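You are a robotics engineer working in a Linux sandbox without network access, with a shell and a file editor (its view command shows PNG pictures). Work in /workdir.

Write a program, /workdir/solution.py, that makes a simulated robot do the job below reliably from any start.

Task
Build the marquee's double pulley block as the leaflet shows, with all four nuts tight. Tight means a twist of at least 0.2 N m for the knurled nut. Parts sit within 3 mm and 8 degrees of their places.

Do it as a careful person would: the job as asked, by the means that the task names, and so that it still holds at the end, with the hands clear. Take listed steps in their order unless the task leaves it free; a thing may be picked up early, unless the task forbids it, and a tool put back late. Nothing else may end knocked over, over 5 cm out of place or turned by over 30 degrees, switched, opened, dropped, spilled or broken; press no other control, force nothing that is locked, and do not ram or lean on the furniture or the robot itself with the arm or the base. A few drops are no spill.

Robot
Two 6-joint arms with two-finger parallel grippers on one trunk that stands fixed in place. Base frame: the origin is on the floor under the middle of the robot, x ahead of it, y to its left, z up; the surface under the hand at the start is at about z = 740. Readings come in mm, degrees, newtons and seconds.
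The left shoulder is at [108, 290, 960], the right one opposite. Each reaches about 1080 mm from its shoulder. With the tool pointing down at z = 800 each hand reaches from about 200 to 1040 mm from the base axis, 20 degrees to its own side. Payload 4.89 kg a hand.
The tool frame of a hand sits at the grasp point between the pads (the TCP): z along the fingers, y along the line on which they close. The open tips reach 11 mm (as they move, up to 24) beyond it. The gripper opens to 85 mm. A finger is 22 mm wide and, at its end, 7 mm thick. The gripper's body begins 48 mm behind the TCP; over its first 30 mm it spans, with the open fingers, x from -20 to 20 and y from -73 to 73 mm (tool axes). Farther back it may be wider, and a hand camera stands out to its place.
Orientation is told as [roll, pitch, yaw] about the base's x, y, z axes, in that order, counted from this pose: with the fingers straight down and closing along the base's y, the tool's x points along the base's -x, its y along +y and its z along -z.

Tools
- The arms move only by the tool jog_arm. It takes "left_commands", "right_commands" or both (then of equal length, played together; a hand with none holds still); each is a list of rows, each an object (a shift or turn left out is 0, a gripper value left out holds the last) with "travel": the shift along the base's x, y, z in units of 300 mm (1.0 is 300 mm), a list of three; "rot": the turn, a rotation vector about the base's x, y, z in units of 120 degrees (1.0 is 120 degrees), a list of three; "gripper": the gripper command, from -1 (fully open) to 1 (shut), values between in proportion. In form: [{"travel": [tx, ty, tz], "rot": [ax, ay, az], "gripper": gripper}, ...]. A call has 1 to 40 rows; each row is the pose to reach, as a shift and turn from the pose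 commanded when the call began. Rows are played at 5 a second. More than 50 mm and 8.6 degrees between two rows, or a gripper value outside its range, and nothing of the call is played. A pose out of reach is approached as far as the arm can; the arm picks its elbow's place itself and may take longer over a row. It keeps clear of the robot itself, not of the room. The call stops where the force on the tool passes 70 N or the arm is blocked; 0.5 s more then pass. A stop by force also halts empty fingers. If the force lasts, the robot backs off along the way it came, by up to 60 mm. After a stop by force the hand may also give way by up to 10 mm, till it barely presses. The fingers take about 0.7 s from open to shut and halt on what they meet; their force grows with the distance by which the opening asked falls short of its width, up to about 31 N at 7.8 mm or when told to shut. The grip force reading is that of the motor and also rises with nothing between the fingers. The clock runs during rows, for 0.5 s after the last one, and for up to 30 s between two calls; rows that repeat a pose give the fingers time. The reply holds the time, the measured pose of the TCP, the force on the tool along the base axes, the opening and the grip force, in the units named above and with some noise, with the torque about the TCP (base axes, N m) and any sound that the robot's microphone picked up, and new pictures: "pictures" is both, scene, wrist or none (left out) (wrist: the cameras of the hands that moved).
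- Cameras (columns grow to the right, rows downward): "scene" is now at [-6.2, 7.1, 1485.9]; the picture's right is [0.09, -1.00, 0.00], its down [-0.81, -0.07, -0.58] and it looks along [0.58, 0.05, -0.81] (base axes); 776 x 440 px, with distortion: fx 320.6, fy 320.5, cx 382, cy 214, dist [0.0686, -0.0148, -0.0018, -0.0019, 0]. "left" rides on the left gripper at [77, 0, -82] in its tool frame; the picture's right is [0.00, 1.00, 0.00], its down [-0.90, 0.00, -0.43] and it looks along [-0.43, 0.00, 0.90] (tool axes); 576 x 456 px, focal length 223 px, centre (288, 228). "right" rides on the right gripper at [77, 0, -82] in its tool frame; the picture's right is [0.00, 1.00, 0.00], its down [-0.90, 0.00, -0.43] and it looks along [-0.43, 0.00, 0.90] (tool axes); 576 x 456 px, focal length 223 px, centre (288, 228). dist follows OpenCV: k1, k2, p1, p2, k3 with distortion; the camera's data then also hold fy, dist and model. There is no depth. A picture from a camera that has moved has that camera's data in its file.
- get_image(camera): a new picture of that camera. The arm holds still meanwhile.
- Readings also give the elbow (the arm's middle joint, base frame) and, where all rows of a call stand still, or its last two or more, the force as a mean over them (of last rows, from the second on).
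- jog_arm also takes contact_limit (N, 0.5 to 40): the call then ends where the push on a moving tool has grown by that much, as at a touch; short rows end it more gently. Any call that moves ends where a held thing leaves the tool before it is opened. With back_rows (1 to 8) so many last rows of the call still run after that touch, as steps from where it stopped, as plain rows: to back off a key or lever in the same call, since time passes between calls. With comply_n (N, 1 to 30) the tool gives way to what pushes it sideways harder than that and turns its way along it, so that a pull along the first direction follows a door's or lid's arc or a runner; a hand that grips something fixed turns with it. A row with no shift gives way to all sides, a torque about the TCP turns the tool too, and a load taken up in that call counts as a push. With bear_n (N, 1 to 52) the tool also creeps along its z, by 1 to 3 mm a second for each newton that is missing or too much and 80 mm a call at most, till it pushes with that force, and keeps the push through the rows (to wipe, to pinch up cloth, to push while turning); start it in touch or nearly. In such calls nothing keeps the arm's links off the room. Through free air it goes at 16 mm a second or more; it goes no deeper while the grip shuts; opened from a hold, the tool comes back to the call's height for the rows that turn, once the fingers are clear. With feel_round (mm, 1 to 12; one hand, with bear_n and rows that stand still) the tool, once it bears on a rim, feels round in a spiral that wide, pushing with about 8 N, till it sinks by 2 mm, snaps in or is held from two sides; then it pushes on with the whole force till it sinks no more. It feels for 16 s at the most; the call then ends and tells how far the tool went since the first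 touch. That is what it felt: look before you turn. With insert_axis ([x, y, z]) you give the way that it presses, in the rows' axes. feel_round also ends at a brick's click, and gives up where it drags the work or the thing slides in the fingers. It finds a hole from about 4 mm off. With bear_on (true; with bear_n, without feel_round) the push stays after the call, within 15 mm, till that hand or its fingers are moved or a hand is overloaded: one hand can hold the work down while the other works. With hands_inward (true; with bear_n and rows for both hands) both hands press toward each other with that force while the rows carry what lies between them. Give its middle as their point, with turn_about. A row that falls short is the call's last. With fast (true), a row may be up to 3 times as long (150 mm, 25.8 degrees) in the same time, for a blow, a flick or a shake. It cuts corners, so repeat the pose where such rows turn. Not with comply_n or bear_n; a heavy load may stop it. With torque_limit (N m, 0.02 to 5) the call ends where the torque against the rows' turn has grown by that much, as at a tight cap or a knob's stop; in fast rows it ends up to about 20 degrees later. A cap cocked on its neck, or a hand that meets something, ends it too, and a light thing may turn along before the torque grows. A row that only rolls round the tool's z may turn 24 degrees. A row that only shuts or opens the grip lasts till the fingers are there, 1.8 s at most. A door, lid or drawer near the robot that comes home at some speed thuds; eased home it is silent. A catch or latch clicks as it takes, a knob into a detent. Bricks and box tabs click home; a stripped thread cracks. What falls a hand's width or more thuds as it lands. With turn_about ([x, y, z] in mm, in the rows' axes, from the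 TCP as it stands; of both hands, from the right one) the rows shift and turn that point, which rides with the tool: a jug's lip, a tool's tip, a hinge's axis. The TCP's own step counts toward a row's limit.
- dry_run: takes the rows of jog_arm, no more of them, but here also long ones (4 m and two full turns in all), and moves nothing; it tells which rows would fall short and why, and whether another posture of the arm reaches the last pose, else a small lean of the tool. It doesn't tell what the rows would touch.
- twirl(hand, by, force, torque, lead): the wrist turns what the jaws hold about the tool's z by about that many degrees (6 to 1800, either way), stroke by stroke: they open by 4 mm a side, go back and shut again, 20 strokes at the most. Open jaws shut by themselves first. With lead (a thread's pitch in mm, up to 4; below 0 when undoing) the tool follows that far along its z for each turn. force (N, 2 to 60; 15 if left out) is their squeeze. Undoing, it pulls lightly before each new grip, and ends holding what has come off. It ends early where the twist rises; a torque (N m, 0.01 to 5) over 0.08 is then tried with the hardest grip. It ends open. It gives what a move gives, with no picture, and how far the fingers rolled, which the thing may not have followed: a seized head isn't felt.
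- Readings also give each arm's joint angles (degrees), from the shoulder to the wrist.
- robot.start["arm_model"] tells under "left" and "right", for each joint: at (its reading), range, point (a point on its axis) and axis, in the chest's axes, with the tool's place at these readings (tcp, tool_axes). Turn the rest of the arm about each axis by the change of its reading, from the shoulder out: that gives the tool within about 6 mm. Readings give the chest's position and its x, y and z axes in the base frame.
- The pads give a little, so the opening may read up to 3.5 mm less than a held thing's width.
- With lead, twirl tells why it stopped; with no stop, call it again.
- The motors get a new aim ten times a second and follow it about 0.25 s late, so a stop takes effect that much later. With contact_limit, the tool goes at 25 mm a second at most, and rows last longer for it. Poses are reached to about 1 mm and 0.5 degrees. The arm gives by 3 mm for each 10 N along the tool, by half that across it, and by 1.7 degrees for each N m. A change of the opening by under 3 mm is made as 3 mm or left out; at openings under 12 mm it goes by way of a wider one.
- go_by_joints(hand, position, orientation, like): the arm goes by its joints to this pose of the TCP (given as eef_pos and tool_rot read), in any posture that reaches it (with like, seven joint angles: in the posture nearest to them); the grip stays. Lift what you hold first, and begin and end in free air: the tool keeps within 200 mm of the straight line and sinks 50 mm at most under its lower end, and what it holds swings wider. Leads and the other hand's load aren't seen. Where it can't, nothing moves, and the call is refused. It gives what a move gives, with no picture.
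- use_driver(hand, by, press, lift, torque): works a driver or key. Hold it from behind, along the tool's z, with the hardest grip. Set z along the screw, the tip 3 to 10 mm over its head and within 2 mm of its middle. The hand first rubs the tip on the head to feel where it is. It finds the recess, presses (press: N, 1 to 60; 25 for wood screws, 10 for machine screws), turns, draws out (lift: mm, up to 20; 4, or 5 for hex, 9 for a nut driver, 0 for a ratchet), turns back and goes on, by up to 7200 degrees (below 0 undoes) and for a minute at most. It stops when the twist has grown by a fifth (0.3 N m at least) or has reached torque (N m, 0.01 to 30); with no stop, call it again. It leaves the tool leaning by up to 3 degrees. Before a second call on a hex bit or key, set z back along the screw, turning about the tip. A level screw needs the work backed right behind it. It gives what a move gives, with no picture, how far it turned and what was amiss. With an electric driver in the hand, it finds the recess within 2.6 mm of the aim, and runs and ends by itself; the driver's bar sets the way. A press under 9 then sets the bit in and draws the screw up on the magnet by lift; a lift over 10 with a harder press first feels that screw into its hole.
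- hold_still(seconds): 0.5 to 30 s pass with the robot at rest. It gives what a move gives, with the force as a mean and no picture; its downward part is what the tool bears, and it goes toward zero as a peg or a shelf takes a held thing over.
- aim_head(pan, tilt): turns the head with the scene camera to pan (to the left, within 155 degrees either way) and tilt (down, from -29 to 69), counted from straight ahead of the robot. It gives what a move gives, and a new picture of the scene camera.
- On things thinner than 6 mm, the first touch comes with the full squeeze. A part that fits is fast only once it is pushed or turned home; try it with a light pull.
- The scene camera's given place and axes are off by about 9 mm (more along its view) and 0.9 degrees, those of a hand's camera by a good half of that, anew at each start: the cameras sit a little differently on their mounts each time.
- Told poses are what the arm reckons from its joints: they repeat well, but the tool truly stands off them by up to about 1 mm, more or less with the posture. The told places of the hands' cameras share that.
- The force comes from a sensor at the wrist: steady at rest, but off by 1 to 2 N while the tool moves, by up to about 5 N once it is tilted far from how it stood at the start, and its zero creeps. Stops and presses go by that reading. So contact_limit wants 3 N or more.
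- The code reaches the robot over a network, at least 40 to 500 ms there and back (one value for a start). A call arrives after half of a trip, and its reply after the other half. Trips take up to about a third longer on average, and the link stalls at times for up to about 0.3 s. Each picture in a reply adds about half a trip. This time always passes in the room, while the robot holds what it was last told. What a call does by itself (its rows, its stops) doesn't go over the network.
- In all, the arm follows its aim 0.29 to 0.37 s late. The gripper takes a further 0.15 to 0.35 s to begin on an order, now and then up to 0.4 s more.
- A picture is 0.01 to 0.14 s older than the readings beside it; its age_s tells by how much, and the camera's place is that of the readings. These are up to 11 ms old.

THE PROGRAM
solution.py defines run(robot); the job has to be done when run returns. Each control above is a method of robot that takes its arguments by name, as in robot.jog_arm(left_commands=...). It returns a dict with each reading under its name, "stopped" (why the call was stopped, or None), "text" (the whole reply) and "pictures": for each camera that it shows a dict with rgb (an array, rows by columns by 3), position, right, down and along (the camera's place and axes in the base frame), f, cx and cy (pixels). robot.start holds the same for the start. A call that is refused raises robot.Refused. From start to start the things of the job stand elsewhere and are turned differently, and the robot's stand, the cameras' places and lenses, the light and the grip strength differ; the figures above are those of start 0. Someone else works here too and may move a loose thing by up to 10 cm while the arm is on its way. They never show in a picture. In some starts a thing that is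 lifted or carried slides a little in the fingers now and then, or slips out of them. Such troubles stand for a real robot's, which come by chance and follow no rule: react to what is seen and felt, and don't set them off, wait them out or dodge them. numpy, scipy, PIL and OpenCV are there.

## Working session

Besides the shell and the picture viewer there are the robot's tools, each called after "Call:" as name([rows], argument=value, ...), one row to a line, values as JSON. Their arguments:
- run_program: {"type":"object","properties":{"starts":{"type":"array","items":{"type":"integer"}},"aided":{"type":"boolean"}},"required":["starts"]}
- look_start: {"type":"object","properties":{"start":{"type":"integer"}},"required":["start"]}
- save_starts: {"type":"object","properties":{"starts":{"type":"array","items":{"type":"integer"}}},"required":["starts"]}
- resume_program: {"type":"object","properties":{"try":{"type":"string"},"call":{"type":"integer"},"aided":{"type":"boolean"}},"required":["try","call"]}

Start 0 reads:
time: 0.0
left_eef_pos: [598.5, 475.7, 1090.9]
left_tool_rot: [-0.1, 0.0, 0.1]
left_contact_force: [0.0, 0.0, 0.0]
left_moment: [0.0, 0.0, 0.0]
left_grip_width: 85.2
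left_gripper_force: 0.1
left_joint angles: [-20.3, 4.9, 0.0, 92.5, 97.3, 89.9, -20.1]
left_elbow: [96.1, 426.0, 1383.1]
right_eef_pos: [547.2, -118.8, 1029.5]
right_tool_rot: [-0.2, 0.0, 0.2]
right_contact_force: [0.0, 0.0, 0.0]
right_moment: [0.0, 0.0, 0.0]
right_grip_width: 85.2
right_gripper_force: 0.1
right_joint angles: [18.3, 10.8, 0.0, 94.8, 105.6, 90.2, 18.1]
right_elbow: [133.9, -388.0, 1377.0]
chest position: [0.0, -0.0, 959.9]
chest axes: [[1.0, 0.0, 0.0], [0.0, 1.0, 0.0], [0.0, 0.0, 1.0]]
head pan, tilt: [5.1, 54.5]
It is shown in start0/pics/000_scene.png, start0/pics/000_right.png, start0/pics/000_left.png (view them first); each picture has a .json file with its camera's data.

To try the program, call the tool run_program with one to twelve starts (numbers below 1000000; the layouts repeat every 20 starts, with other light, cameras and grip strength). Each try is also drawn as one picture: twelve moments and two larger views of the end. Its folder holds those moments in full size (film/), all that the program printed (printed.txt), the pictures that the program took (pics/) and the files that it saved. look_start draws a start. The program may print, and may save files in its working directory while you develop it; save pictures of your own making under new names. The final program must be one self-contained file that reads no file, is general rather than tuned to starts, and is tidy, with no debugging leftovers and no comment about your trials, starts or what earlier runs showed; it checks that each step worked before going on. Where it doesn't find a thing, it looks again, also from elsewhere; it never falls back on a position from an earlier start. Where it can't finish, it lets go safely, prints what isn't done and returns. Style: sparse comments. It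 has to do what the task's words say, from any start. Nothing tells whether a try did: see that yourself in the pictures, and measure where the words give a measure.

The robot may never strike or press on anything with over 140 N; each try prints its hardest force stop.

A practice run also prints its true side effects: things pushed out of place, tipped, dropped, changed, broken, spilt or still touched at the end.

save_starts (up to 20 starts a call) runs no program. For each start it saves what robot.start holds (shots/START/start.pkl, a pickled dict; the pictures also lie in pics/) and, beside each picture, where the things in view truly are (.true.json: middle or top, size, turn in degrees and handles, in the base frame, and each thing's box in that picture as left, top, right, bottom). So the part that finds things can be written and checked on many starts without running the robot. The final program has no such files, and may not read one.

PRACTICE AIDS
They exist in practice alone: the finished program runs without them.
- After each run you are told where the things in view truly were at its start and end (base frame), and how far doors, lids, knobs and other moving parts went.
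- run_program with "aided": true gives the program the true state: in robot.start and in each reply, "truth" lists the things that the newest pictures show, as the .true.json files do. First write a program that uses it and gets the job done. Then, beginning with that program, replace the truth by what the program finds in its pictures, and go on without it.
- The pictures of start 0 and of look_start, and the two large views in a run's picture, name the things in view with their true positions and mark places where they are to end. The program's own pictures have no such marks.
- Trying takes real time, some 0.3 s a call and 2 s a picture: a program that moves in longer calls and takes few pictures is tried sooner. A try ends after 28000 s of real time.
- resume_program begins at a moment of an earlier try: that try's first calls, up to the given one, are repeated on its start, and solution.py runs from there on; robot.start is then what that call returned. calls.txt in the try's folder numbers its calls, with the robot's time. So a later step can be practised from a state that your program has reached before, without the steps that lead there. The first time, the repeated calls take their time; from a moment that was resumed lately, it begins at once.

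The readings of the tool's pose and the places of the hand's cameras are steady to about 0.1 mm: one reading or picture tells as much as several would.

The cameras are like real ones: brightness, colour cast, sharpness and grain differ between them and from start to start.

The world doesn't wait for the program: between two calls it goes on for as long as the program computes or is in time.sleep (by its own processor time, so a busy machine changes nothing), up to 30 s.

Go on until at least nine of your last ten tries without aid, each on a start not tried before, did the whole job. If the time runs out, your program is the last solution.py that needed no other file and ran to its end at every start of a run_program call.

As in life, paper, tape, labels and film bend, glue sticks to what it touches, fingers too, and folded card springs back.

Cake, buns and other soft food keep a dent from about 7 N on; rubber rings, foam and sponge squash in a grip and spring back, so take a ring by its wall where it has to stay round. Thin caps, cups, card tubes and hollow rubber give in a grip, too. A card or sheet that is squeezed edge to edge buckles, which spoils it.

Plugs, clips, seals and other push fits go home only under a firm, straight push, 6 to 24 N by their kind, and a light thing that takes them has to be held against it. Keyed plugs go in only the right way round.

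```bash
cd /workdir; ls -laR . | head -50; cat start0/pics/*.json; nproc; free -g; python3 -V
```

```text
.:
total 16
drwxr-xr-x  4 agent agent 4096 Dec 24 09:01 .
drwxr-xr-x 22 root  root  4096 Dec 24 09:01 ..
drwxr-xr-x  2 agent agent 4096 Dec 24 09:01 pics
drwxr-xr-x  3 agent agent 4096 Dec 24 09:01 start0

./pics:
total 8
drwxr-xr-x 2 agent agent 4096 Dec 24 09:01 .
drwxr-xr-x 4 agent agent 4096 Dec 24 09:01 ..

./start0:
total 12
drwxr-xr-x 3 agent agent 4096 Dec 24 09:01 .
drwxr-xr-x 4 agent agent 4096 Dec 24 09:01 ..
drwxr-xr-x 2 agent agent 4096 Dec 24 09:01 pics

./start0/pics:
total 1244
drwxr-xr-x 2 agent agent   4096 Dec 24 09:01 .
drwxr-xr-x 3 agent agent   4096 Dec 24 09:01 ..
-rw-r--r-- 1 agent agent    190 Jan  1  1970 000_left.json
-rw-r--r-- 1 agent agent 358469 Jan  1  1970 000_left.png
-rw-r--r-- 1 agent agent    195 Jan  1  1970 000_right.json
-rw-r--r-- 1 agent agent 390882 Jan  1  1970 000_right.png
-rw-r--r-- 1 agent agent    271 Jan  1  1970 000_scene.json
-rw-r--r-- 1 agent agent 495714 Jan  1  1970 000_scene.png
{"position": [521.2, 475.4, 1172.3], "right": [-0.0023, 1.0, -0.0004], "down": [0.9028, 0.0023, 0.43], "along": [0.43, 0.0006, -0.9028], "f": 222.9, "cx": 288.0, "cy": 228.0, "age_s": 0.036}{"position": [471.2, -118.1, 1111.1], "right": [-0.0034, 1.0, -0.0024], "down": [0.9025, 0.0041, 0.4309], "along": [0.4309, -0.0007, -0.9025], "f": 222.9, "cx": 288.0, "cy": 228.0, "age_s": 0.05}{"position": [-6.2, 7.1, 1485.9], "right": [0.0896, -0.996, 0.0], "down": [-0.8104, -0.0729, -0.5813], "along": [0.579, 0.0521, -0.8137], "f": 320.6, "cx": 382.0, "cy": 214.0, "fy": 320.5, "dist": [0.0686, -0.0148, -0.0018, -0.0019, 0], "model": "radial", "age_s": 0.046}2
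               total        used        free      shared  buff/cache   available
Mem:               3           0           3           0           0           3
Swap:              0           0           0
Python 3.13.15
```

View /workdir/start0/pics/000_scene.png

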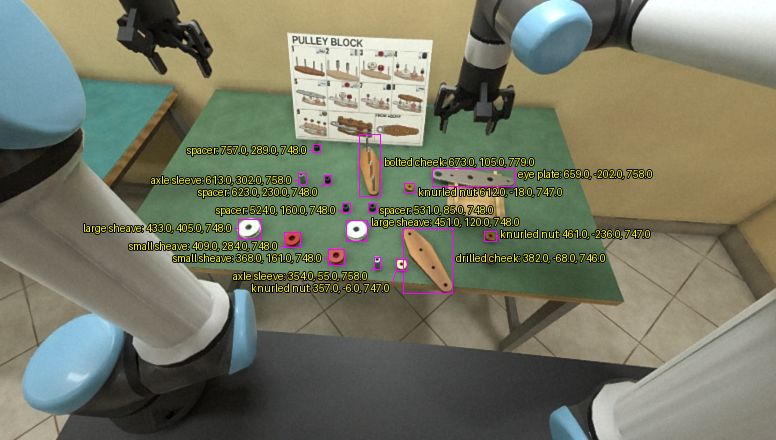

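View /workdir/start0/pics/000_right.png

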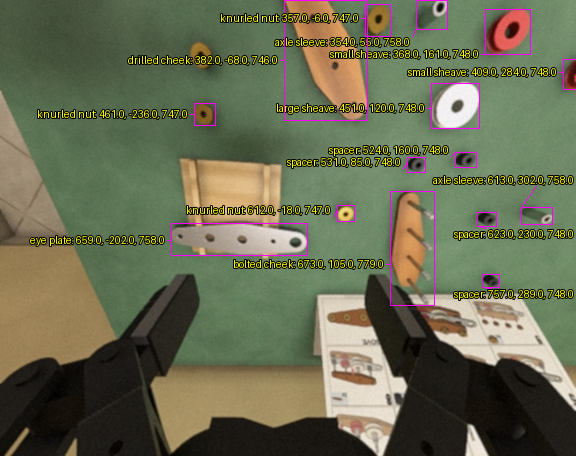

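View /workdir/start0/pics/000_left.png

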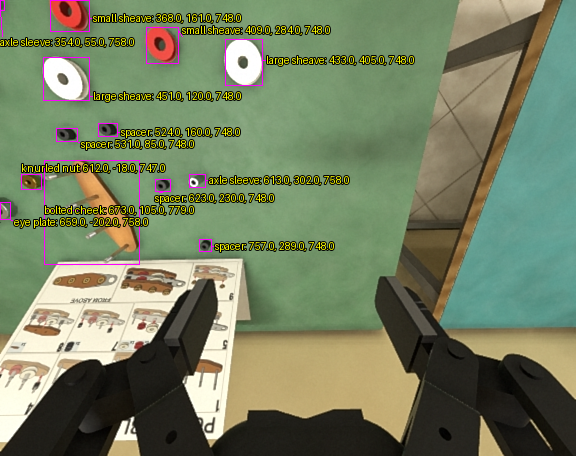

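Call:
save_starts(starts=[0,1,2,3,4,5,6,7,8,9,10,11,12,13,14,15,16,17,18,19])

```text
shots/0: start.pkl, pics/000_scene.true.json, pics/000_right.true.json, pics/000_left.true.json
shots/1: start.pkl, pics/000_scene.true.json, pics/000_right.true.json, pics/000_left.true.json
shots/2: start.pkl, pics/000_scene.true.json, pics/000_right.true.json, pics/000_left.true.json
shots/3: start.pkl, pics/000_scene.true.json, pics/000_right.true.json, pics/000_left.true.json
shots/4: start.pkl, pics/000_scene.true.json, pics/000_right.true.json, pics/000_left.true.json
shots/5: start.pkl, pics/000_scene.true.json, pics/000_right.true.json, pics/000_left.true.json
shots/6: start.pkl, pics/000_scene.true.json, pics/000_right.true.json, pics/000_left.true.json
shots/7: start.pkl, pics/000_scene.true.json, pics/000_right.true.json, pics/000_left.true.json
shots/8: start.pkl, pics/000_scene.true.json, pics/000_right.true.json, pics/000_left.true.json
shots/9: start.pkl, pics/000_scene.true.json, pics/000_right.true.json, pics/000_left.true.json
shots/10: start.pkl, pics/000_scene.true.json, pics/000_right.true.json, pics/000_left.true.json
shots/11: start.pkl, pics/000_scene.true.json, pics/000_right.true.json, pics/000_left.true.json
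shots/12: start.pkl, pics/000_scene.true.json, pics/000_right.true.json, pics/000_left.true.json
shots/13: start.pkl, pics/000_scene.true.json, pics/000_right.true.json, pics/000_left.true.json
shots/14: start.pkl, pics/000_scene.true.json, pics/000_right.true.json, pics/000_left.true.json
shots/15: start.pkl, pics/000_scene.true.json, pics/000_right.true.json, pics/000_left.true.json
shots/16: start.pkl, pics/000_scene.true.json, pics/000_right.true.json, pics/000_left.true.json
shots/17: start.pkl, pics/000_scene.true.json, pics/000_right.true.json, pics/000_left.true.json
shots/18: start.pkl, pics/000_scene.true.json, pics/000_right.true.json, pics/000_left.true.json
shots/19: start.pkl, pics/000_scene.true.json, pics/000_right.true.json, pics/000_left.true.json
```

```bash
cd /workdir; ls shots/0 shots/0/pics; cat shots/0/pics/000_scene.true.json; echo; python3 -c "
import pickle
d=pickle.load(open('shots/0/start.pkl','rb'))
for k,v in d.items():
    if k=='pictures':
        for c,p in v.items(): print(c,{a:(b if a!='rgb' else b.shape) for a,b in p.items()})
    else: print(k,repr(v))
"; pip list 2>/dev/null
```

```text
shots/0:
pics
start.pkl

shots/0/pics:
000_left.json
000_left.png
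000_left.true.json
000_right.json
000_right.png
000_right.true.json
000_scene.json
000_scene.png
000_scene.true.json
{"time_s": 0.0, "things": [{"name": "bolted cheek", "centre": [673.0, 105.0, 779.0], "size": [198.0, 62.0, 77.0], "yaw": -168.0, "tilt": 0, "foot_top_z": [740.0, 817.0], "box": [359, 134, 380, 196]}, {"name": "axle sleeve", "centre": [613.0, 302.0, 758.0], "size": [16.0, 16.0, 36.0], "yaw": -6.0, "tilt": 0, "foot_top_z": [740.0, 776.0], "box": [298, 173, 306, 184]}, {"name": "axle sleeve", "centre": [354.0, 55.0, 758.0], "size": [16.0, 16.0, 36.0], "yaw": -120.0, "tilt": 0, "foot_top_z": [740.0, 776.0], "box": [374, 257, 380, 269]}, {"name": "large sheave", "centre": [451.0, 120.0, 748.0], "size": [56.0, 56.0, 16.0], "yaw": 79.0, "tilt": 0, "foot_top_z": [740.0, 755.0], "box": [346, 220, 367, 241]}, {"name": "small sheave", "centre": [409.0, 284.0, 748.0], "size": [40.0, 40.0, 16.0], "yaw": 28.0, "tilt": 0, "foot_top_z": [740.0, 755.0], "box": [284, 232, 300, 247]}, {"name": "spacer", "centre": [757.0, 289.0, 748.0], "size": [20.0, 20.0, 17.0], "yaw": 45.0, "tilt": 0, "foot_top_z": [740.0, 757.0], "box": [313, 144, 320, 152]}, {"name": "spacer", "centre": [524.0, 160.0, 748.0], "size": [20.0, 20.0, 17.0], "yaw": 23.0, "tilt": 0, "foot_top_z": [740.0, 757.0], "box": [342, 203, 350, 212]}, {"name": "large sheave", "centre": [433.0, 405.0, 748.0], "size": [56.0, 56.0, 16.0], "yaw": -89.0, "tilt": 0, "foot_top_z": [740.0, 755.0], "box": [238, 219, 261, 239]}, {"name": "small sheave", "centre": [368.0, 161.0, 748.0], "size": [40.0, 40.0, 16.0], "yaw": 121.0, "tilt": 0, "foot_top_z": [740.0, 755.0], "box": [328, 249, 344, 265]}, {"name": "spacer", "centre": [623.0, 230.0, 748.0], "size": [20.0, 20.0, 17.0], "yaw": 153.0, "tilt": 0, "foot_top_z": [740.0, 757.0],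 "box": [324, 175, 331, 184]}, {"name": "spacer", "centre": [531.0, 85.0, 748.0], "size": [20.0, 20.0, 17.0], "yaw": 106.0, "tilt": 0, "foot_top_z": [740.0, 757.0], "box": [368, 203, 376, 212]}, {"name": "eye plate", "centre": [659.0, -202.0, 758.0], "size": [240.0, 62.0, 4.0], "yaw": -93.0, "tilt": 0, "foot_top_z": [756.0, 760.0], "box": [432, 168, 514, 186]}, {"name": "drilled cheek", "centre": [382.0, -68.0, 746.0], "size": [198.0, 62.0, 12.0], "yaw": -146.0, "tilt": 0, "foot_top_z": [740.0, 752.0], "box": [403, 228, 452, 293]}, {"name": "knurled nut", "centre": [612.0, -18.0, 747.0], "size": [26.0, 26.0, 15.0], "yaw": -142.0, "tilt": 0, "foot_top_z": [740.0, 755.0], "box": [404, 183, 414, 192]}, {"name": "knurled nut", "centre": [461.0, -236.0, 747.0], "size": [26.0, 26.0, 15.0], "yaw": -84.0, "tilt": 0, "foot_top_z": [740.0, 755.0], "box": [484, 231, 496, 241]}, {"name": "knurled nut", "centre": [357.0, -6.0, 747.0], "size": [26.0, 26.0, 15.0], "yaw": 94.0, "tilt": 0, "foot_top_z": [740.0, 755.0], "box": [396, 259, 407, 270]}]}
stopped None
text 'time: 0.0\nleft_eef_pos: [598.5, 475.7, 1090.9]\nleft_tool_rot: [-0.1, 0.0, 0.1]\nleft_contact_force: [0.0, 0.0, 0.0]\nleft_moment: [0.0, 0.0, 0.0]\nleft_grip_width: 85.2\nleft_gripper_force: 0.1\nleft_joint angles: [-20.3, 4.9, 0.0, 92.5, 97.3, 89.9, -20.1]\nleft_elbow: [96.1, 426.0, 1383.1]\nright_eef_pos: [547.2, -118.8, 1029.5]\nright_tool_rot: [-0.2, 0.0, 0.2]\nright_contact_force: [0.0, 0.0, 0.0]\nright_moment: [0.0, 0.0, 0.0]\nright_grip_width: 85.2\nright_gripper_force: 0.1\nright_joint angles: [18.3, 10.8, 0.0, 94.8, 105.6, 90.2, 18.1]\nright_elbow: [133.9, -388.0, 1377.0]\nchest position: [0.0, -0.0, 959.9]\nchest axes: [[1.0, 0.0, 0.0], [0.0, 1.0, 0.0], [0.0, 0.0, 1.0]]\nhead pan, tilt: [5.1, 54.5]'
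time 0.0
left_eef_pos [598.5, 475.7, 1090.9]
left_tool_rot [-0.1, 0.0, 0.1]
left_contact_force [0.0, 0.0, 0.0]
left_moment [0.0, 0.0, 0.0]
left_grip_width 85.2
left_gripper_force 0.1
left_joint angles [-20.3, 4.9, 0.0, 92.5, 97.3, 89.9, -20.1]
left_elbow [96.1, 426.0, 1383.1]
right_eef_pos [547.2, -118.8, 1029.5]
right_tool_rot [-0.2, 0.0, 0.2]
right_contact_force [0.0, 0.0, 0.0]
right_moment [0.0, 0.0, 0.0]
right_grip_width 85.2
right_gripper_force 0.1
right_joint angles [18.3, 10.8, 0.0, 94.8, 105.6, 90.2, 18.1]
right_elbow [133.9, -388.0, 1377.0]
chest position [0.0, -0.0, 959.9]
chest axes [[1.0, 0.0, 0.0], [0.0, 1.0, 0.0], [0.0, 0.0, 1.0]]
head pan, tilt [5.1, 54.5]
scene {'position': array([  -6.2,    7.1, 1485.9]), 'right': array([ 0.0896, -0.996 ,  0.    ]), 'down': array([-0.8104, -0.0729, -0.5813]), 'along': array([ 0.579 ,  0.0521, -0.8137]), 'f': 320.6, 'cx': 382.0, 'cy': 214.0, 'fy': 320.5, 'dist': array([ 0.0686, -0.0148, -0.0018, -0.0019,  0.    ]), 'model': 'radial', 'age_s': 0.046, 'rgb': (440, 776, 3)}
right {'position': array([ 471.2, -118.1, 1111.1]), 'right': array([-0.0034,  1.    , -0.0024]), 'down': array([0.9025, 0.0041, 0.4309]), 'along': array([ 4.309e-01, -7.000e-04, -9.025e-01]), 'f': 222.9, 'cx': 288.0, 'cy': 228.0, 'age_s': 0.05, 'rgb': (456, 576, 3)}
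left {'position': array([ 521.2,  475.4, 1172.3]), 'right': array([-2.3e-03,  1.0e+00, -4.0e-04]), 'down': array([0.9028, 0.0023, 0.43  ]), 'along': array([ 4.300e-01,  6.000e-04, -9.028e-01]), 'f': 222.9, 'cx': 288.0, 'cy': 228.0, 'age_s': 0.036, 'rgb': (456, 576, 3)}
arm_model {'left': {'at': [-20.25, 4.86, 0.0, 92.54, 97.34, 89.95, -20.14], 'range': [[-170.0, 170.0], [-95.0, 112.0], [0.0, 0.0], [2.0, 164.0], [-66.0, 273.0], [-170.0, 170.0], [-175.0, 175.0]], 'point': [[60.0, 420.0, 0.0], [107.8, 290.5, 0.0], [107.8, 290.5, 0.0], [96.2, 425.9, 423.5], [460.9, 560.4, 373.0], [504.9, 441.3, 373.0], [598.6, 475.8, 272.8]], 'axis': [[0.0, 0.0, -1.0], [-0.3461, 0.9382, 0.0], [0.0, 0.0, 0.0], [-0.3461, 0.9382, 0.0], [0.3461, -0.9382, 0.0], [0.9382, 0.3461, -0.0011], [0.0007, 0.0013, 1.0]], 'slides': [False, False, False, False, False, False, False], 'tcp': [598.5, 475.6, 130.8], 'tool_axes': [[-1.0, -0.002, 0.0007], [-0.002, 1.0, -0.0013], [-0.0007, -0.0013, -1.0]]}, 'right': {'at': [18.28, 10.83, 0.0, 94.82, 105.61, 90.2, 18.11], 'range': [[-170.0, 170.0], [-95.0, 112.0], [0.0, 0.0], [2.0, 164.0], [-66.0, 273.0], [-170.0, 170.0], [-175.0, 175.0]], 'point': [[60.0, -420.0, 0.0], [16.7, -289.0, 0.0], [16.7, -289.0, 0.0], [133.6, -388.3, 417.4], [492.0, -269.9, 311.7], [452.2, -149.3, 311.7], [547.2, -118.3, 211.6]], 'axis': [[0.0, 0.0, 1.0], [-0.3137, 0.9495, 0.0], [0.0, 0.0, 0.0], [-0.3137, 0.9495, 0.0], [0.3137, -0.9495, 0.0], [-0.9495, -0.3137, 0.0008], [0.0003, -0.0035, -1.0]], 'slides': [False, False, False, False, False, False, False], 'tcp': [547.2, -118.8, 69.5], 'tool_axes': [[-1.0, -0.003, -0.0003], [-0.003, 1.0, -0.0035], [0.0003, -0.0035, -1.0]]}}
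```

```bash
cd /workdir; python3 -c "
import cv2,numpy,scipy,PIL;print(cv2.__version__,numpy.__version__,scipy.__version__,PIL.__version__)"
python3 - <<'E'
import cv2,numpy as np
for k in range(0,20,10):
    ims=[cv2.imread(f'shots/{i}/pics/000_scene.png') for i in range(k,k+10)]
    print([i.shape for i in ims])
    ims=[i[0:360,90:690] for i in ims]+[np.zeros((360,600,3),np.uint8)]*2
    cv2.imwrite(f'pics/m{k}.png',np.vstack([np.hstack(ims[j*3:j*3+3]) for j in range(4)]))
im=cv2.imread('shots/0/pics/000_scene.png')[25:155,280:440]
cv2.imwrite('pics/leaf.png',cv2.resize(im,None,fx=7,fy=7,interpolation=cv2.INTER_CUBIC))
E
```

```text
4.12.0 2.3.5 1.16.1 12.3.0
[(440, 776, 3), (440, 776, 3), (440, 776, 3), (440, 776, 3), (440, 776, 3), (440, 776, 3), (440, 776, 3), (440, 776, 3), (440, 776, 3), (440, 776, 3)]
[(440, 776, 3), (440, 776, 3), (440, 776, 3), (440, 776, 3), (440, 776, 3), (440, 776, 3), (440, 776, 3), (440, 776, 3), (440, 776, 3), (440, 776, 3)]
```

View /workdir/pics/m0.png

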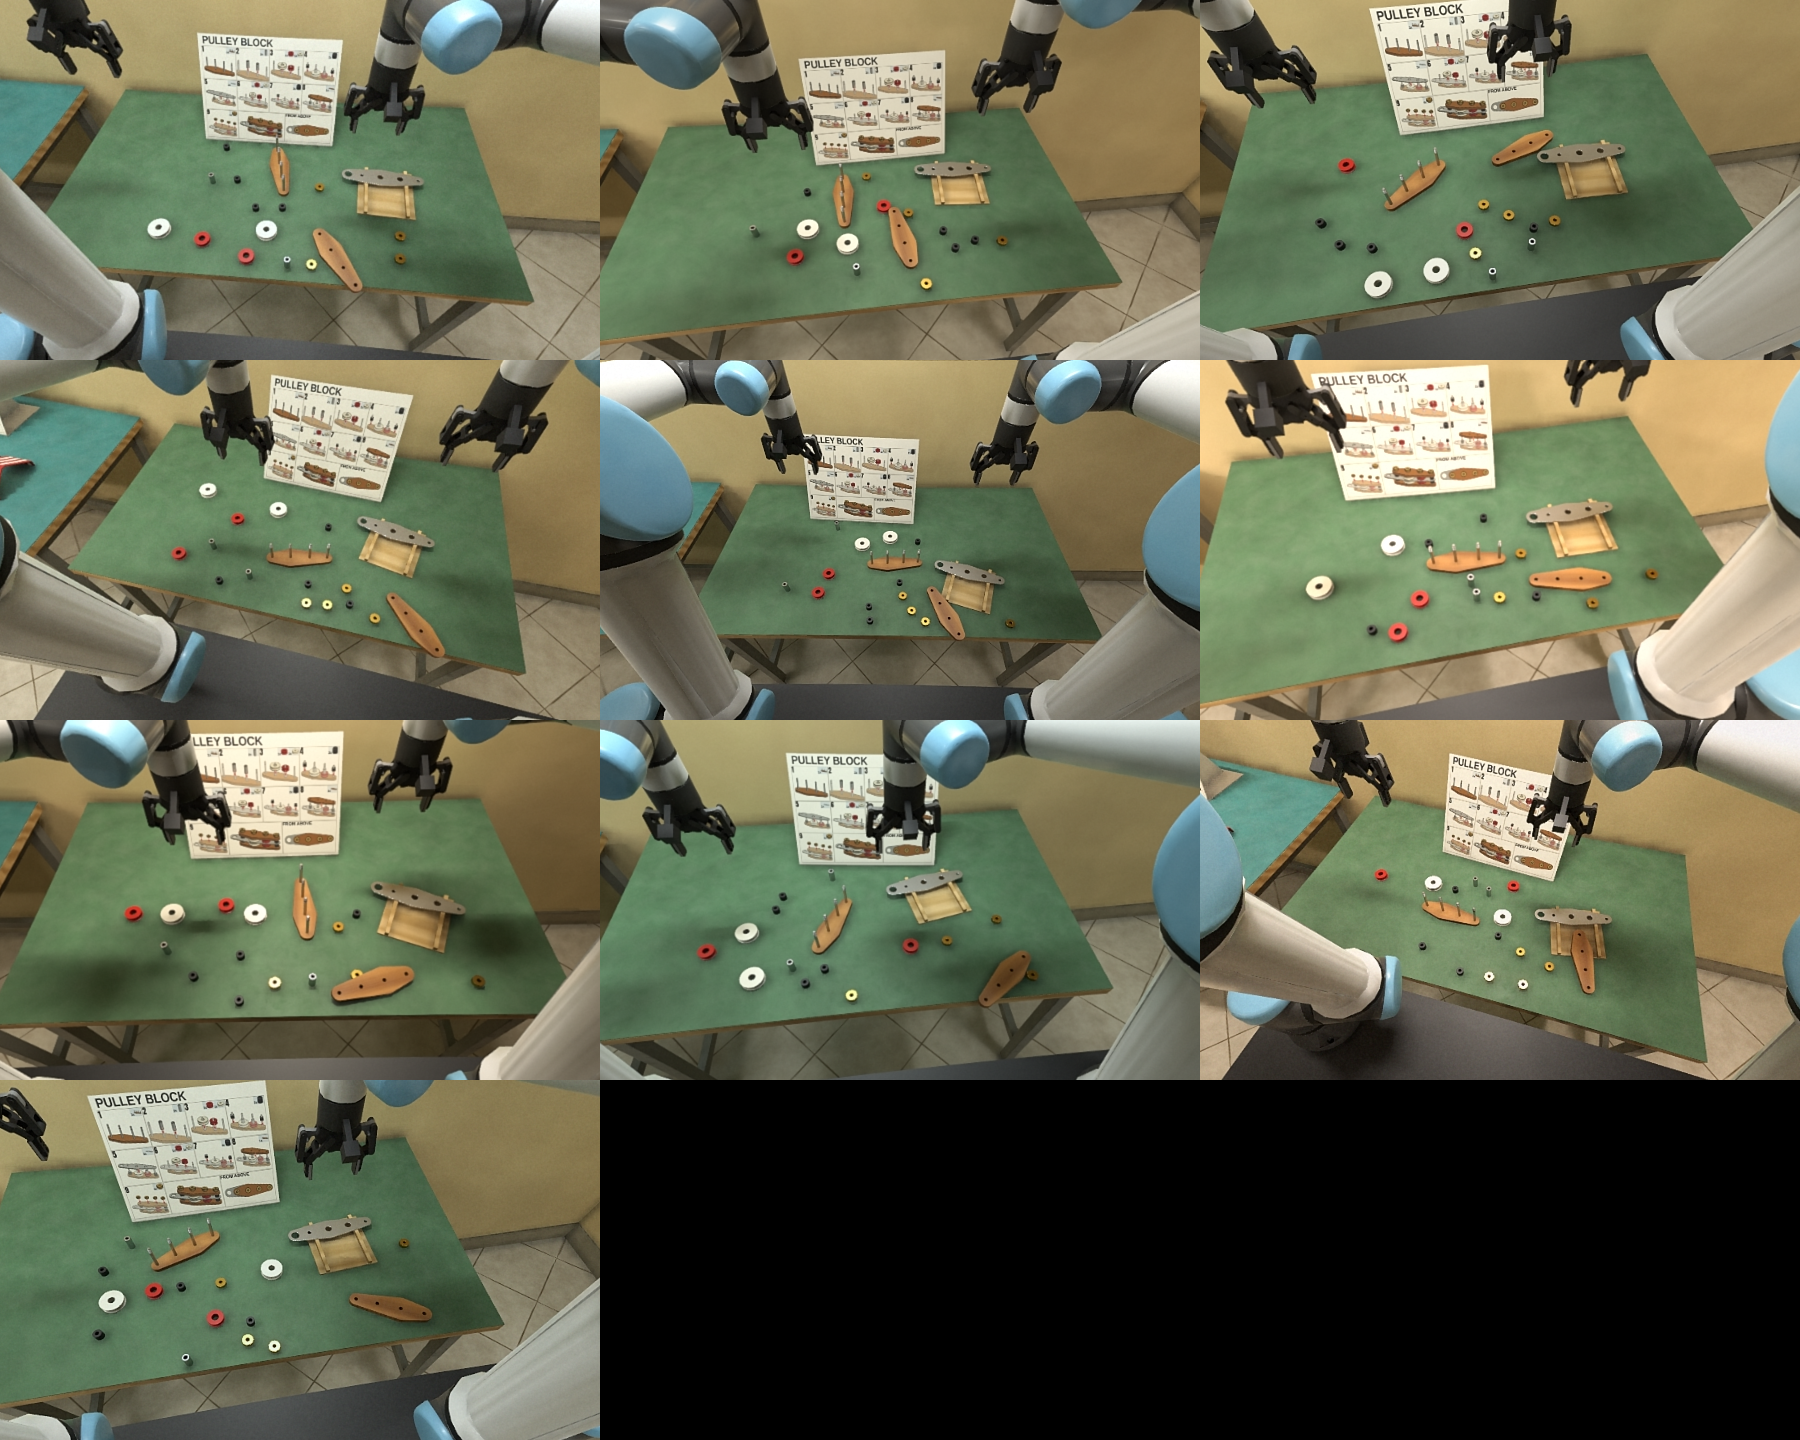

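View /workdir/pics/m10.png

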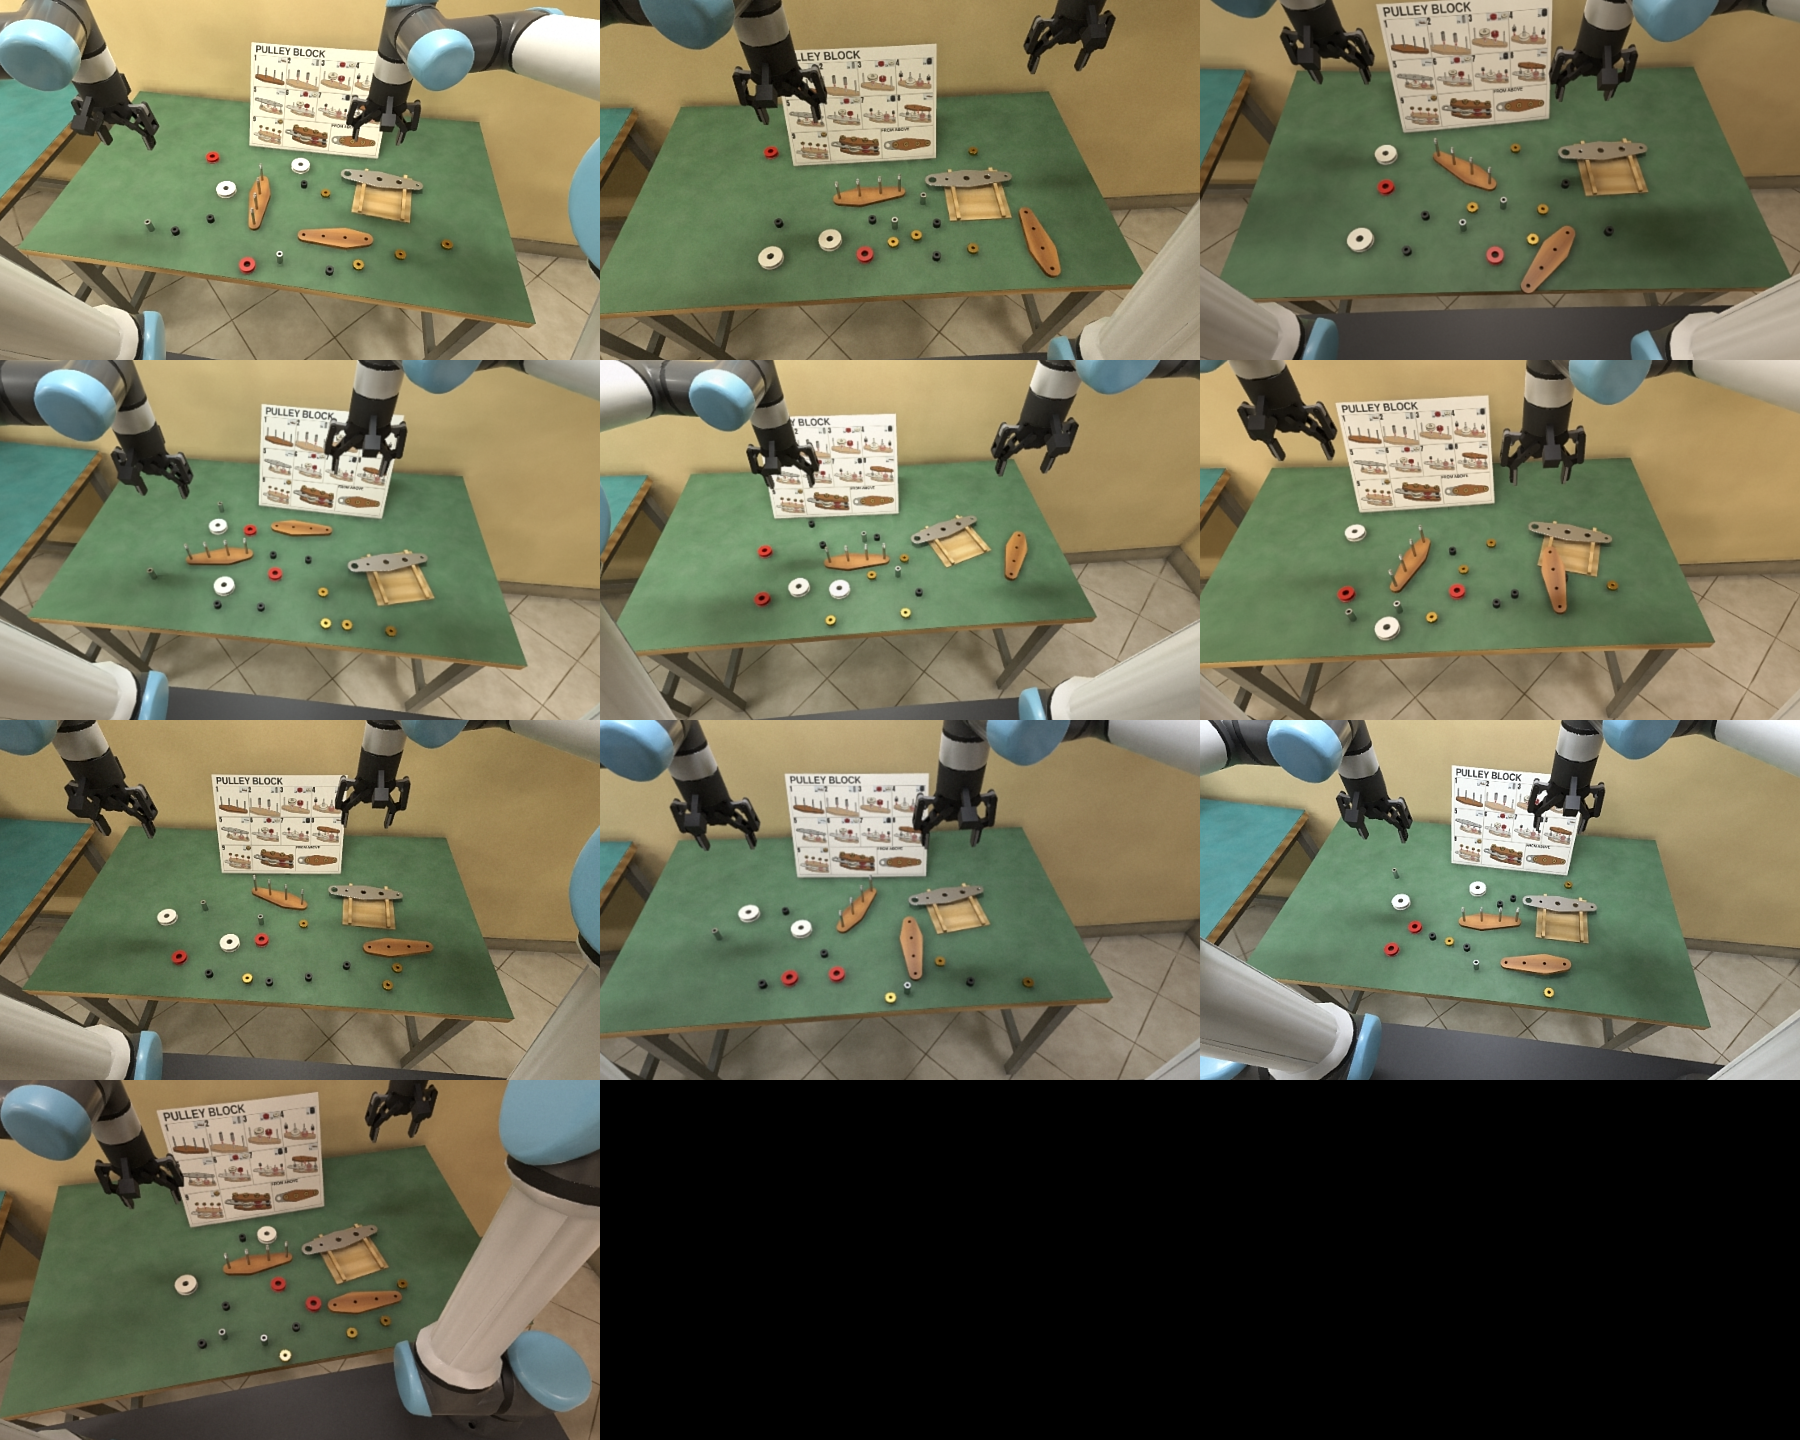

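View /workdir/pics/leaf.png

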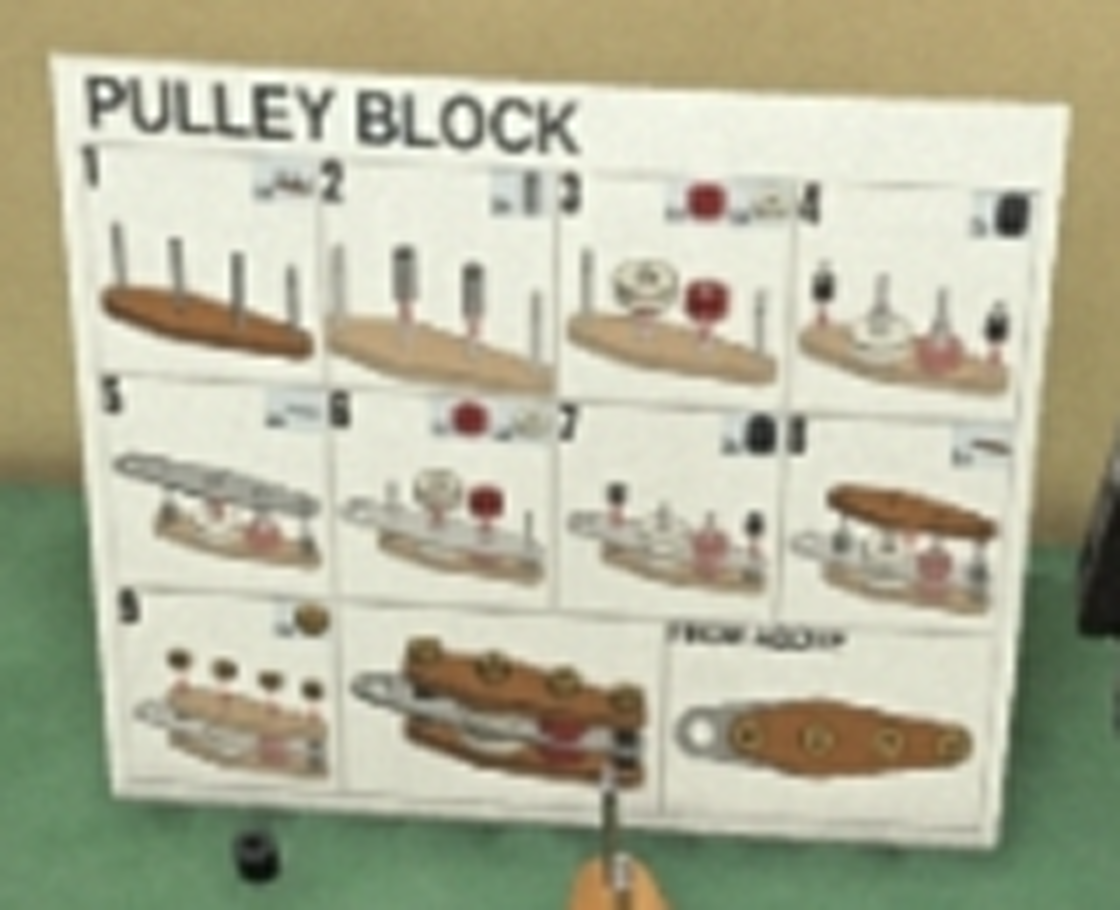

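```bash
cd /workdir; cat > tr.py <<'E'
import json,pickle,sys
def truth(i):
    T={}
    for c in ('scene','left','right'):
        for t in json.load(open(f'shots/{i}/pics/000_{c}.true.json'))['things']:
            T[(t['name'],tuple(t['centre']))]=t
    return sorted(T.values(),key=lambda t:t['name'])
if __name__=='__main__':
  for i in range(20):
    T=truth(i); d=pickle.load(open(f'shots/{i}/start.pkl','rb'))
    print('==',i,len(T),d['left_eef_pos'],d['left_tool_rot'],d['right_eef_pos'],d['right_tool_rot'],d['head pan, tilt'],d['chest position'],[p['f'] for p in d['pictures'].values()])
    s={}
    for t in T:
        c=[int(x) for x in t['centre']]
        e=f"{c[0]},{c[1]}"
        if 'cheek' in t['name'] or 'plate' in t['name']: e+=f" yaw{t['yaw']:.0f} z{t['foot_top_z']} {t['size']}" if t['tilt'] or i<1 else f" yaw{t['yaw']:.0f} z{t['foot_top_z'][0]:.0f}"
        if t['tilt']: e+=f" TILT{t['tilt']}"
        s.setdefault(t['name'],[]).append(e)
    print('  ',' | '.join(k+': '+'; '.join(v) for k,v in s.items()))
E
python3 tr.py; python3 -c "
from tr import *
print({(t['name'],tuple(t['size'])) for i in range(20) for t in truth(i)})
print({k for i in range(20) for t in truth(i) for k in t})"
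```

```text
== 0 16 [598.5, 475.7, 1090.9] [-0.1, 0.0, 0.1] [547.2, -118.8, 1029.5] [-0.2, 0.0, 0.2] [5.1, 54.5] [0.0, -0.0, 959.9] [320.6, 222.9, 222.9]
   axle sleeve: 613,302; 354,55 | bolted cheek: 673,105 yaw-168 z[740.0, 817.0] [198.0, 62.0, 77.0] | drilled cheek: 382,-68 yaw-146 z[740.0, 752.0] [198.0, 62.0, 12.0] | eye plate: 659,-202 yaw-93 z[756.0, 760.0] [240.0, 62.0, 4.0] | knurled nut: 612,-18; 461,-236; 357,-6 | large sheave: 451,120; 433,405 | small sheave: 409,284; 368,161 | spacer: 757,289; 524,160; 623,230; 531,85
== 1 16 [541.8, 142.9, 1050.4] [0.0, -0.1, 0.0] [550.8, -304.7, 1097.7] [0.0, 0.0, 0.1] [-6.6, 52.7] [0.1, 0.0, 960.0] [327.7, 222.9, 222.9]
   axle sleeve: 550,279; 407,19 | bolted cheek: 646,46 yaw-180 z740 | drilled cheek: 502,-106 yaw8 z740 | eye plate: 727,-295 yaw-94 z756 | knurled nut: 456,-368; 729,-26; 355,-146 | large sheave: 550,144; 491,39 | small sheave: 607,-67; 466,172 | spacer: 684,151; 467,-298; 505,-220; 449,-241
== 2 16 [558.1, 296.8, 1014.7] [0.0, -0.2, 0.0] [535.9, -162.9, 1038.3] [0.0, -0.1, -0.1] [-8.5, 60.0] [-0.2, 0.0, 960.1] [338.0, 222.9, 222.9]
   axle sleeve: 301,-151; 244,-51 | bolted cheek: 521,107 yaw130 z740 | drilled cheek: 600,-190 yaw113 z740 | eye plate: 548,-339 yaw-92 z756 | knurled nut: 302,-20; 390,-113; 430,-56 | large sheave: 275,72; 263,198 | small sheave: 608,286; 366,-1 | spacer: 439,336; 373,288; 353,215; 348,-167
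== 3 16 [494.5, 263.9, 1050.6] [0.0, 0.0, 0.0] [524.4, -197.1, 1092.5] [0.1, 0.0, 0.0] [14.0, 60.1] [-0.2, -0.0, 959.9] [292.7, 222.9, 222.9]
   axle sleeve: 436,390; 360,249 | bolted cheek: 456,123 yaw-77 z740 | drilled cheek: 326,-216 yaw44 z740 | eye plate: 613,-144 yaw-102 z756 | knurled nut: 384,-31; 313,-116; 321,13 | large sheave: 626,235; 654,495 | small sheave: 385,480; 556,354 | spacer: 325,329; 374,78; 339,-47; 591,59
== 4 16 [695.9, 272.4, 1042.8] [0.0, 0.0, 0.0] [616.1, -268.8, 1072.1] [0.0, 0.0, 0.0] [0.5, 54.9] [0.3, -0.1, 960.1] [263.8, 222.9, 222.9]
   axle sleeve: 761,219; 473,348 | bolted cheek: 587,-9 yaw-86 z740 | drilled cheek: 393,-168 yaw25 z[739.0, 759.0] [198.0, 62.0, 12.0] TILT3 | eye plate: 544,-265 yaw-108 z756 | knurled nut: 394,-64; 449,-36; 357,-363 | large sheave: 676,115; 714,10 | small sheave: 535,221; 458,243 | spacer: 360,67; 409,73; 504,-26; 693,-96
== 5 16 [528.8, 186.6, 1095.5] [0.0, -0.1, 0.1] [584.2, -339.4, 1090.2] [-0.1, -0.1, 0.0] [-10.7, 57.5] [0.2, 0.0, 959.8] [360.3, 222.9, 222.9]
   axle sleeve: 390,-57; 432,-51 | bolted cheek: 498,-49 yaw-95 z740 | drilled cheek: 397,-288 yaw81 z740 | eye plate: 598,-348 yaw-91 z756 | knurled nut: 372,-484; 323,-318; 378,-110 | large sheave: 486,300; 582,128 | small sheave: 410,74; 336,127 | spacer: 353,183; 569,37; 629,-116; 367,-196
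== 6 16 [533.1, 172.4, 999.6] [-0.1, 0.0, -0.1] [615.9, -237.7, 1003.6] [0.0, 0.0, 0.1] [-1.0, 57.1] [0.2, -0.0, 960.1] [353.9, 222.9, 222.9]
   axle sleeve: 429,284; 341,-54 | bolted cheek: 555,-43 yaw4 z740 | drilled cheek: 332,-189 yaw107 z[736.0, 774.0] [198.0, 62.0, 12.0] TILT15 | eye plate: 570,-334 yaw-112 z756 | knurled nut: 340,30; 337,-423; 355,-157 | large sheave: 537,289; 533,81 | small sheave: 539,385; 562,157 | spacer: 299,107; 529,-177; 360,214; 413,112
== 7 16 [602.8, 319.8, 997.9] [-0.1, 0.0, 0.0] [553.3, -89.8, 1017.4] [-0.3, -0.2, 0.0] [-6.6, 54.3] [0.1, 0.1, 960.0] [342.0, 222.9, 222.9]
   axle sleeve: 751,92; 446,191 | bolted cheek: 572,91 yaw-27 z740 | drilled cheek: 363,-326 yaw130 z740 | eye plate: 695,-182 yaw-78 z756 | knurled nut: 362,-391; 484,-206; 353,48 | large sheave: 566,315; 426,283 | small sheave: 515,405; 479,-109 | spacer: 399,158; 688,232; 639,247; 434,112
== 8 16 [493.8, 438.0, 1079.5] [0.0, 0.0, 0.0] [560.4, 4.0, 1019.5] [0.0, -0.1, 0.0] [14.9, 59.6] [-0.0, -0.0, 959.9] [271.6, 222.9, 222.9]
   axle sleeve: 561,170; 589,226 | bolted cheek: 450,266 yaw-94 z740 | drilled cheek: 399,-161 yaw-164 z[740.0, 761.0] [198.0, 62.0, 12.0] TILT3 | eye plate: 538,-112 yaw-79 z756 | knurled nut: 351,-70; 374,20; 274,88 | large sheave: 550,364; 480,101 | small sheave: 615,98; 533,547 | spacer: 314,305; 268,172; 411,98; 545,283
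== 9 16 [550.7, 354.3, 1097.9] [0.0, 0.0, 0.0] [528.9, -187.5, 1024.2] [0.0, 0.0, -0.1] [-9.7, 58.3] [-0.1, 0.0, 959.9] [342.5, 222.9, 222.9]
   axle sleeve: 643,309; 287,164 | bolted cheek: 604,166 yaw118 z740 | drilled cheek: 350,-320 yaw66 z740 | eye plate: 610,-228 yaw-85 z756 | knurled nut: 484,82; 533,-418; 316,30 | large sheave: 506,-50; 472,341 | small sheave: 386,101; 486,245 | spacer: 566,371; 488,181; 386,362; 364,19
== 10 16 [501.7, 432.3, 1024.5] [-0.1, -0.1, 0.0] [630.8, -84.0, 996.2] [0.0, 0.1, 0.0] [8.8, 51.4] [-0.2, -0.1, 959.8] [339.9, 222.9, 222.9]
   axle sleeve: 472,469; 428,110 | bolted cheek: 609,205 yaw-176 z740 | drilled cheek: 517,-22 yaw94 z740 | eye plate: 739,-139 yaw-95 z756 | knurled nut: 489,-189; 538,-306; 443,-86 | large sheave: 771,107; 638,309 | small sheave: 399,187; 764,389 | spacer: 416,-17; 526,322; 472,401; 694,85
== 11 16 [533.2, 172.0, 1074.0] [0.0, 0.0, 0.0] [643.8, -353.8, 1081.0] [-0.2, -0.1, 0.0] [-3.2, 54.0] [-0.0, 0.0, 960.2] [353.4, 222.9, 222.9]
   axle sleeve: 576,-96; 500,-16 | bolted cheek: 605,48 yaw-85 z740 | drilled cheek: 437,-364 yaw5 z740 | eye plate: 641,-228 yaw-90 z756 | knurled nut: 449,-9; 466,-68; 420,-201 | large sheave: 467,148; 426,286 | small sheave: 789,340; 419,61 | spacer: 405,-111; 523,42; 501,-124; 527,282
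== 12 16 [580.0, 276.2, 1006.3] [0.0, 0.0, 0.0] [523.5, -200.3, 1010.1] [0.0, 0.0, 0.0] [-1.7, 60.5] [0.1, -0.0, 960.1] [341.3, 222.9, 222.9]
   axle sleeve: 371,50; 430,-48 | bolted cheek: 541,51 yaw56 z740 | drilled cheek: 287,-147 yaw141 z740 | eye plate: 591,-322 yaw-87 z756 | knurled nut: 415,-145; 424,28; 610,-89 | large sheave: 343,288; 596,261 | small sheave: 489,248; 296,-24 | spacer: 405,143; 491,-212; 312,179; 353,-298
== 13 16 [517.8, 346.1, 1020.1] [0.4, 0.1, -0.4] [555.7, -72.7, 1085.9] [0.0, 0.0, 0.0] [6.4, 54.1] [-0.2, 0.1, 960.0] [307.2, 222.9, 222.9]
   axle sleeve: 469,452; 760,325 | bolted cheek: 558,282 yaw104 z740 | drilled cheek: 702,48 yaw-90 z740 | eye plate: 584,-217 yaw-75 z756 | knurled nut: 369,-99; 462,-33; 367,-44 | large sheave: 681,318; 456,245 | small sheave: 512,109; 675,212 | spacer: 394,250; 399,132; 575,16; 582,124
== 14 16 [638.0, 186.5, 1012.9] [0.0, 0.0, 0.0] [539.4, -320.9, 1089.9] [0.0, 0.0, -0.1] [-4.7, 53.3] [-0.0, 0.0, 959.8] [316.1, 222.9, 222.9]
   axle sleeve: 691,32; 543,-63 | bolted cheek: 603,56 yaw-90 z740 | drilled cheek: 589,-426 yaw155 z740 | eye plate: 706,-229 yaw-69 z756 | knurled nut: 600,-88; 403,127; 409,-72 | large sheave: 518,221; 502,106 | small sheave: 662,337; 486,316 | spacer: 774,205; 696,-9; 474,-117; 676,163
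== 15 16 [625.8, 339.4, 1092.6] [0.0, 0.0, 0.1] [549.4, -110.5, 1080.6] [0.1, 0.0, 0.0] [-2.4, 51.9] [-0.0, 0.2, 960.0] [354.8, 222.9, 222.9]
   axle sleeve: 479,217; 461,328 | bolted cheek: 628,204 yaw159 z740 | drilled cheek: 549,-181 yaw-178 z[736.0, 782.0] [198.0, 62.0, 12.0] TILT13 | eye plate: 714,-246 yaw-107 z756 | knurled nut: 690,-19; 526,-327; 451,134 | large sheave: 751,378; 427,239 | small sheave: 532,357; 527,75 | spacer: 513,-74; 667,91; 486,-26; 557,-208
== 16 16 [529.6, 377.3, 1087.4] [0.1, -0.1, 0.0] [616.8, -127.0, 1074.1] [0.0, 0.0, 0.0] [3.4, 53.5] [0.0, 0.0, 960.2] [299.7, 222.9, 222.9]
   axle sleeve: 619,321; 573,135 | bolted cheek: 677,90 yaw72 z740 | drilled cheek: 504,-271 yaw-85 z740 | eye plate: 708,-192 yaw-94 z756 | knurled nut: 378,-227; 571,4; 374,147 | large sheave: 488,217; 573,428 | small sheave: 430,348; 504,125 | spacer: 432,-123; 369,87; 384,254; 390,-18
== 17 16 [617.8, 290.6, 1054.5] [0.0, 0.0, 0.0] [538.1, -156.6, 1098.5] [0.1, 0.0, 0.1] [-4.1, 51.4] [0.1, 0.2, 959.9] [340.9, 222.9, 222.9]
   axle sleeve: 413,-73; 622,431 | bolted cheek: 701,47 yaw-32 z740 | drilled cheek: 542,-100 yaw180 z[739.0, 773.0] [198.0, 62.0, 12.0] TILT6 | eye plate: 731,-226 yaw-81 z756 | knurled nut: 492,-169; 394,-31; 414,-379 | large sheave: 705,364; 634,207 | small sheave: 471,221; 474,103 | spacer: 707,260; 458,287; 542,139; 427,-236
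== 18 16 [532.2, 322.5, 1036.5] [0.0, 0.0, 0.1] [555.1, -79.2, 1084.4] [0.0, 0.0, 0.0] [6.4, 56.7] [0.0, -0.1, 960.0] [288.2, 222.9, 222.9]
   axle sleeve: 357,88; 674,414 | bolted cheek: 520,68 yaw-83 z740 | drilled cheek: 381,-78 yaw92 z[739.0, 773.0] [198.0, 62.0, 12.0] TILT6 | eye plate: 610,-149 yaw-91 z756 | knurled nut: 302,-118; 430,180; 704,-182 | large sheave: 563,365; 651,125 | small sheave: 384,342; 469,295 | spacer: 623,2; 417,125; 443,235; 592,43
== 19 16 [531.8, 177.3, 1000.5] [-0.2, -0.2, -0.1] [639.0, -377.1, 1013.3] [-0.1, 0.0, 0.1] [-9.5, 60.0] [0.1, -0.1, 960.1] [321.2, 222.9, 222.9]
   axle sleeve: 312,94; 279,-2 | bolted cheek: 520,-16 yaw-86 z740 | drilled cheek: 347,-278 yaw-91 z740 | eye plate: 555,-263 yaw-79 z756 | knurled nut: 235,-46; 282,-312; 264,-219 | large sheave: 481,184; 617,-55 | small sheave: 362,-142; 439,-61 | spacer: 305,-86; 302,148; 618,18; 396,84
{('large sheave', (56.0, 56.0, 16.0)), ('eye plate', (240.0, 62.0, 4.0)), ('knurled nut', (26.0, 26.0, 15.0)), ('axle sleeve', (16.0, 16.0, 36.0)), ('small sheave', (40.0, 40.0, 16.0)), ('spacer', (20.0, 20.0, 17.0)), ('bolted cheek', (198.0, 62.0, 77.0)), ('drilled cheek', (198.0, 62.0, 12.0))}
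{'centre', 'yaw', 'size', 'name', 'box', 'tilt', 'foot_top_z'}
```

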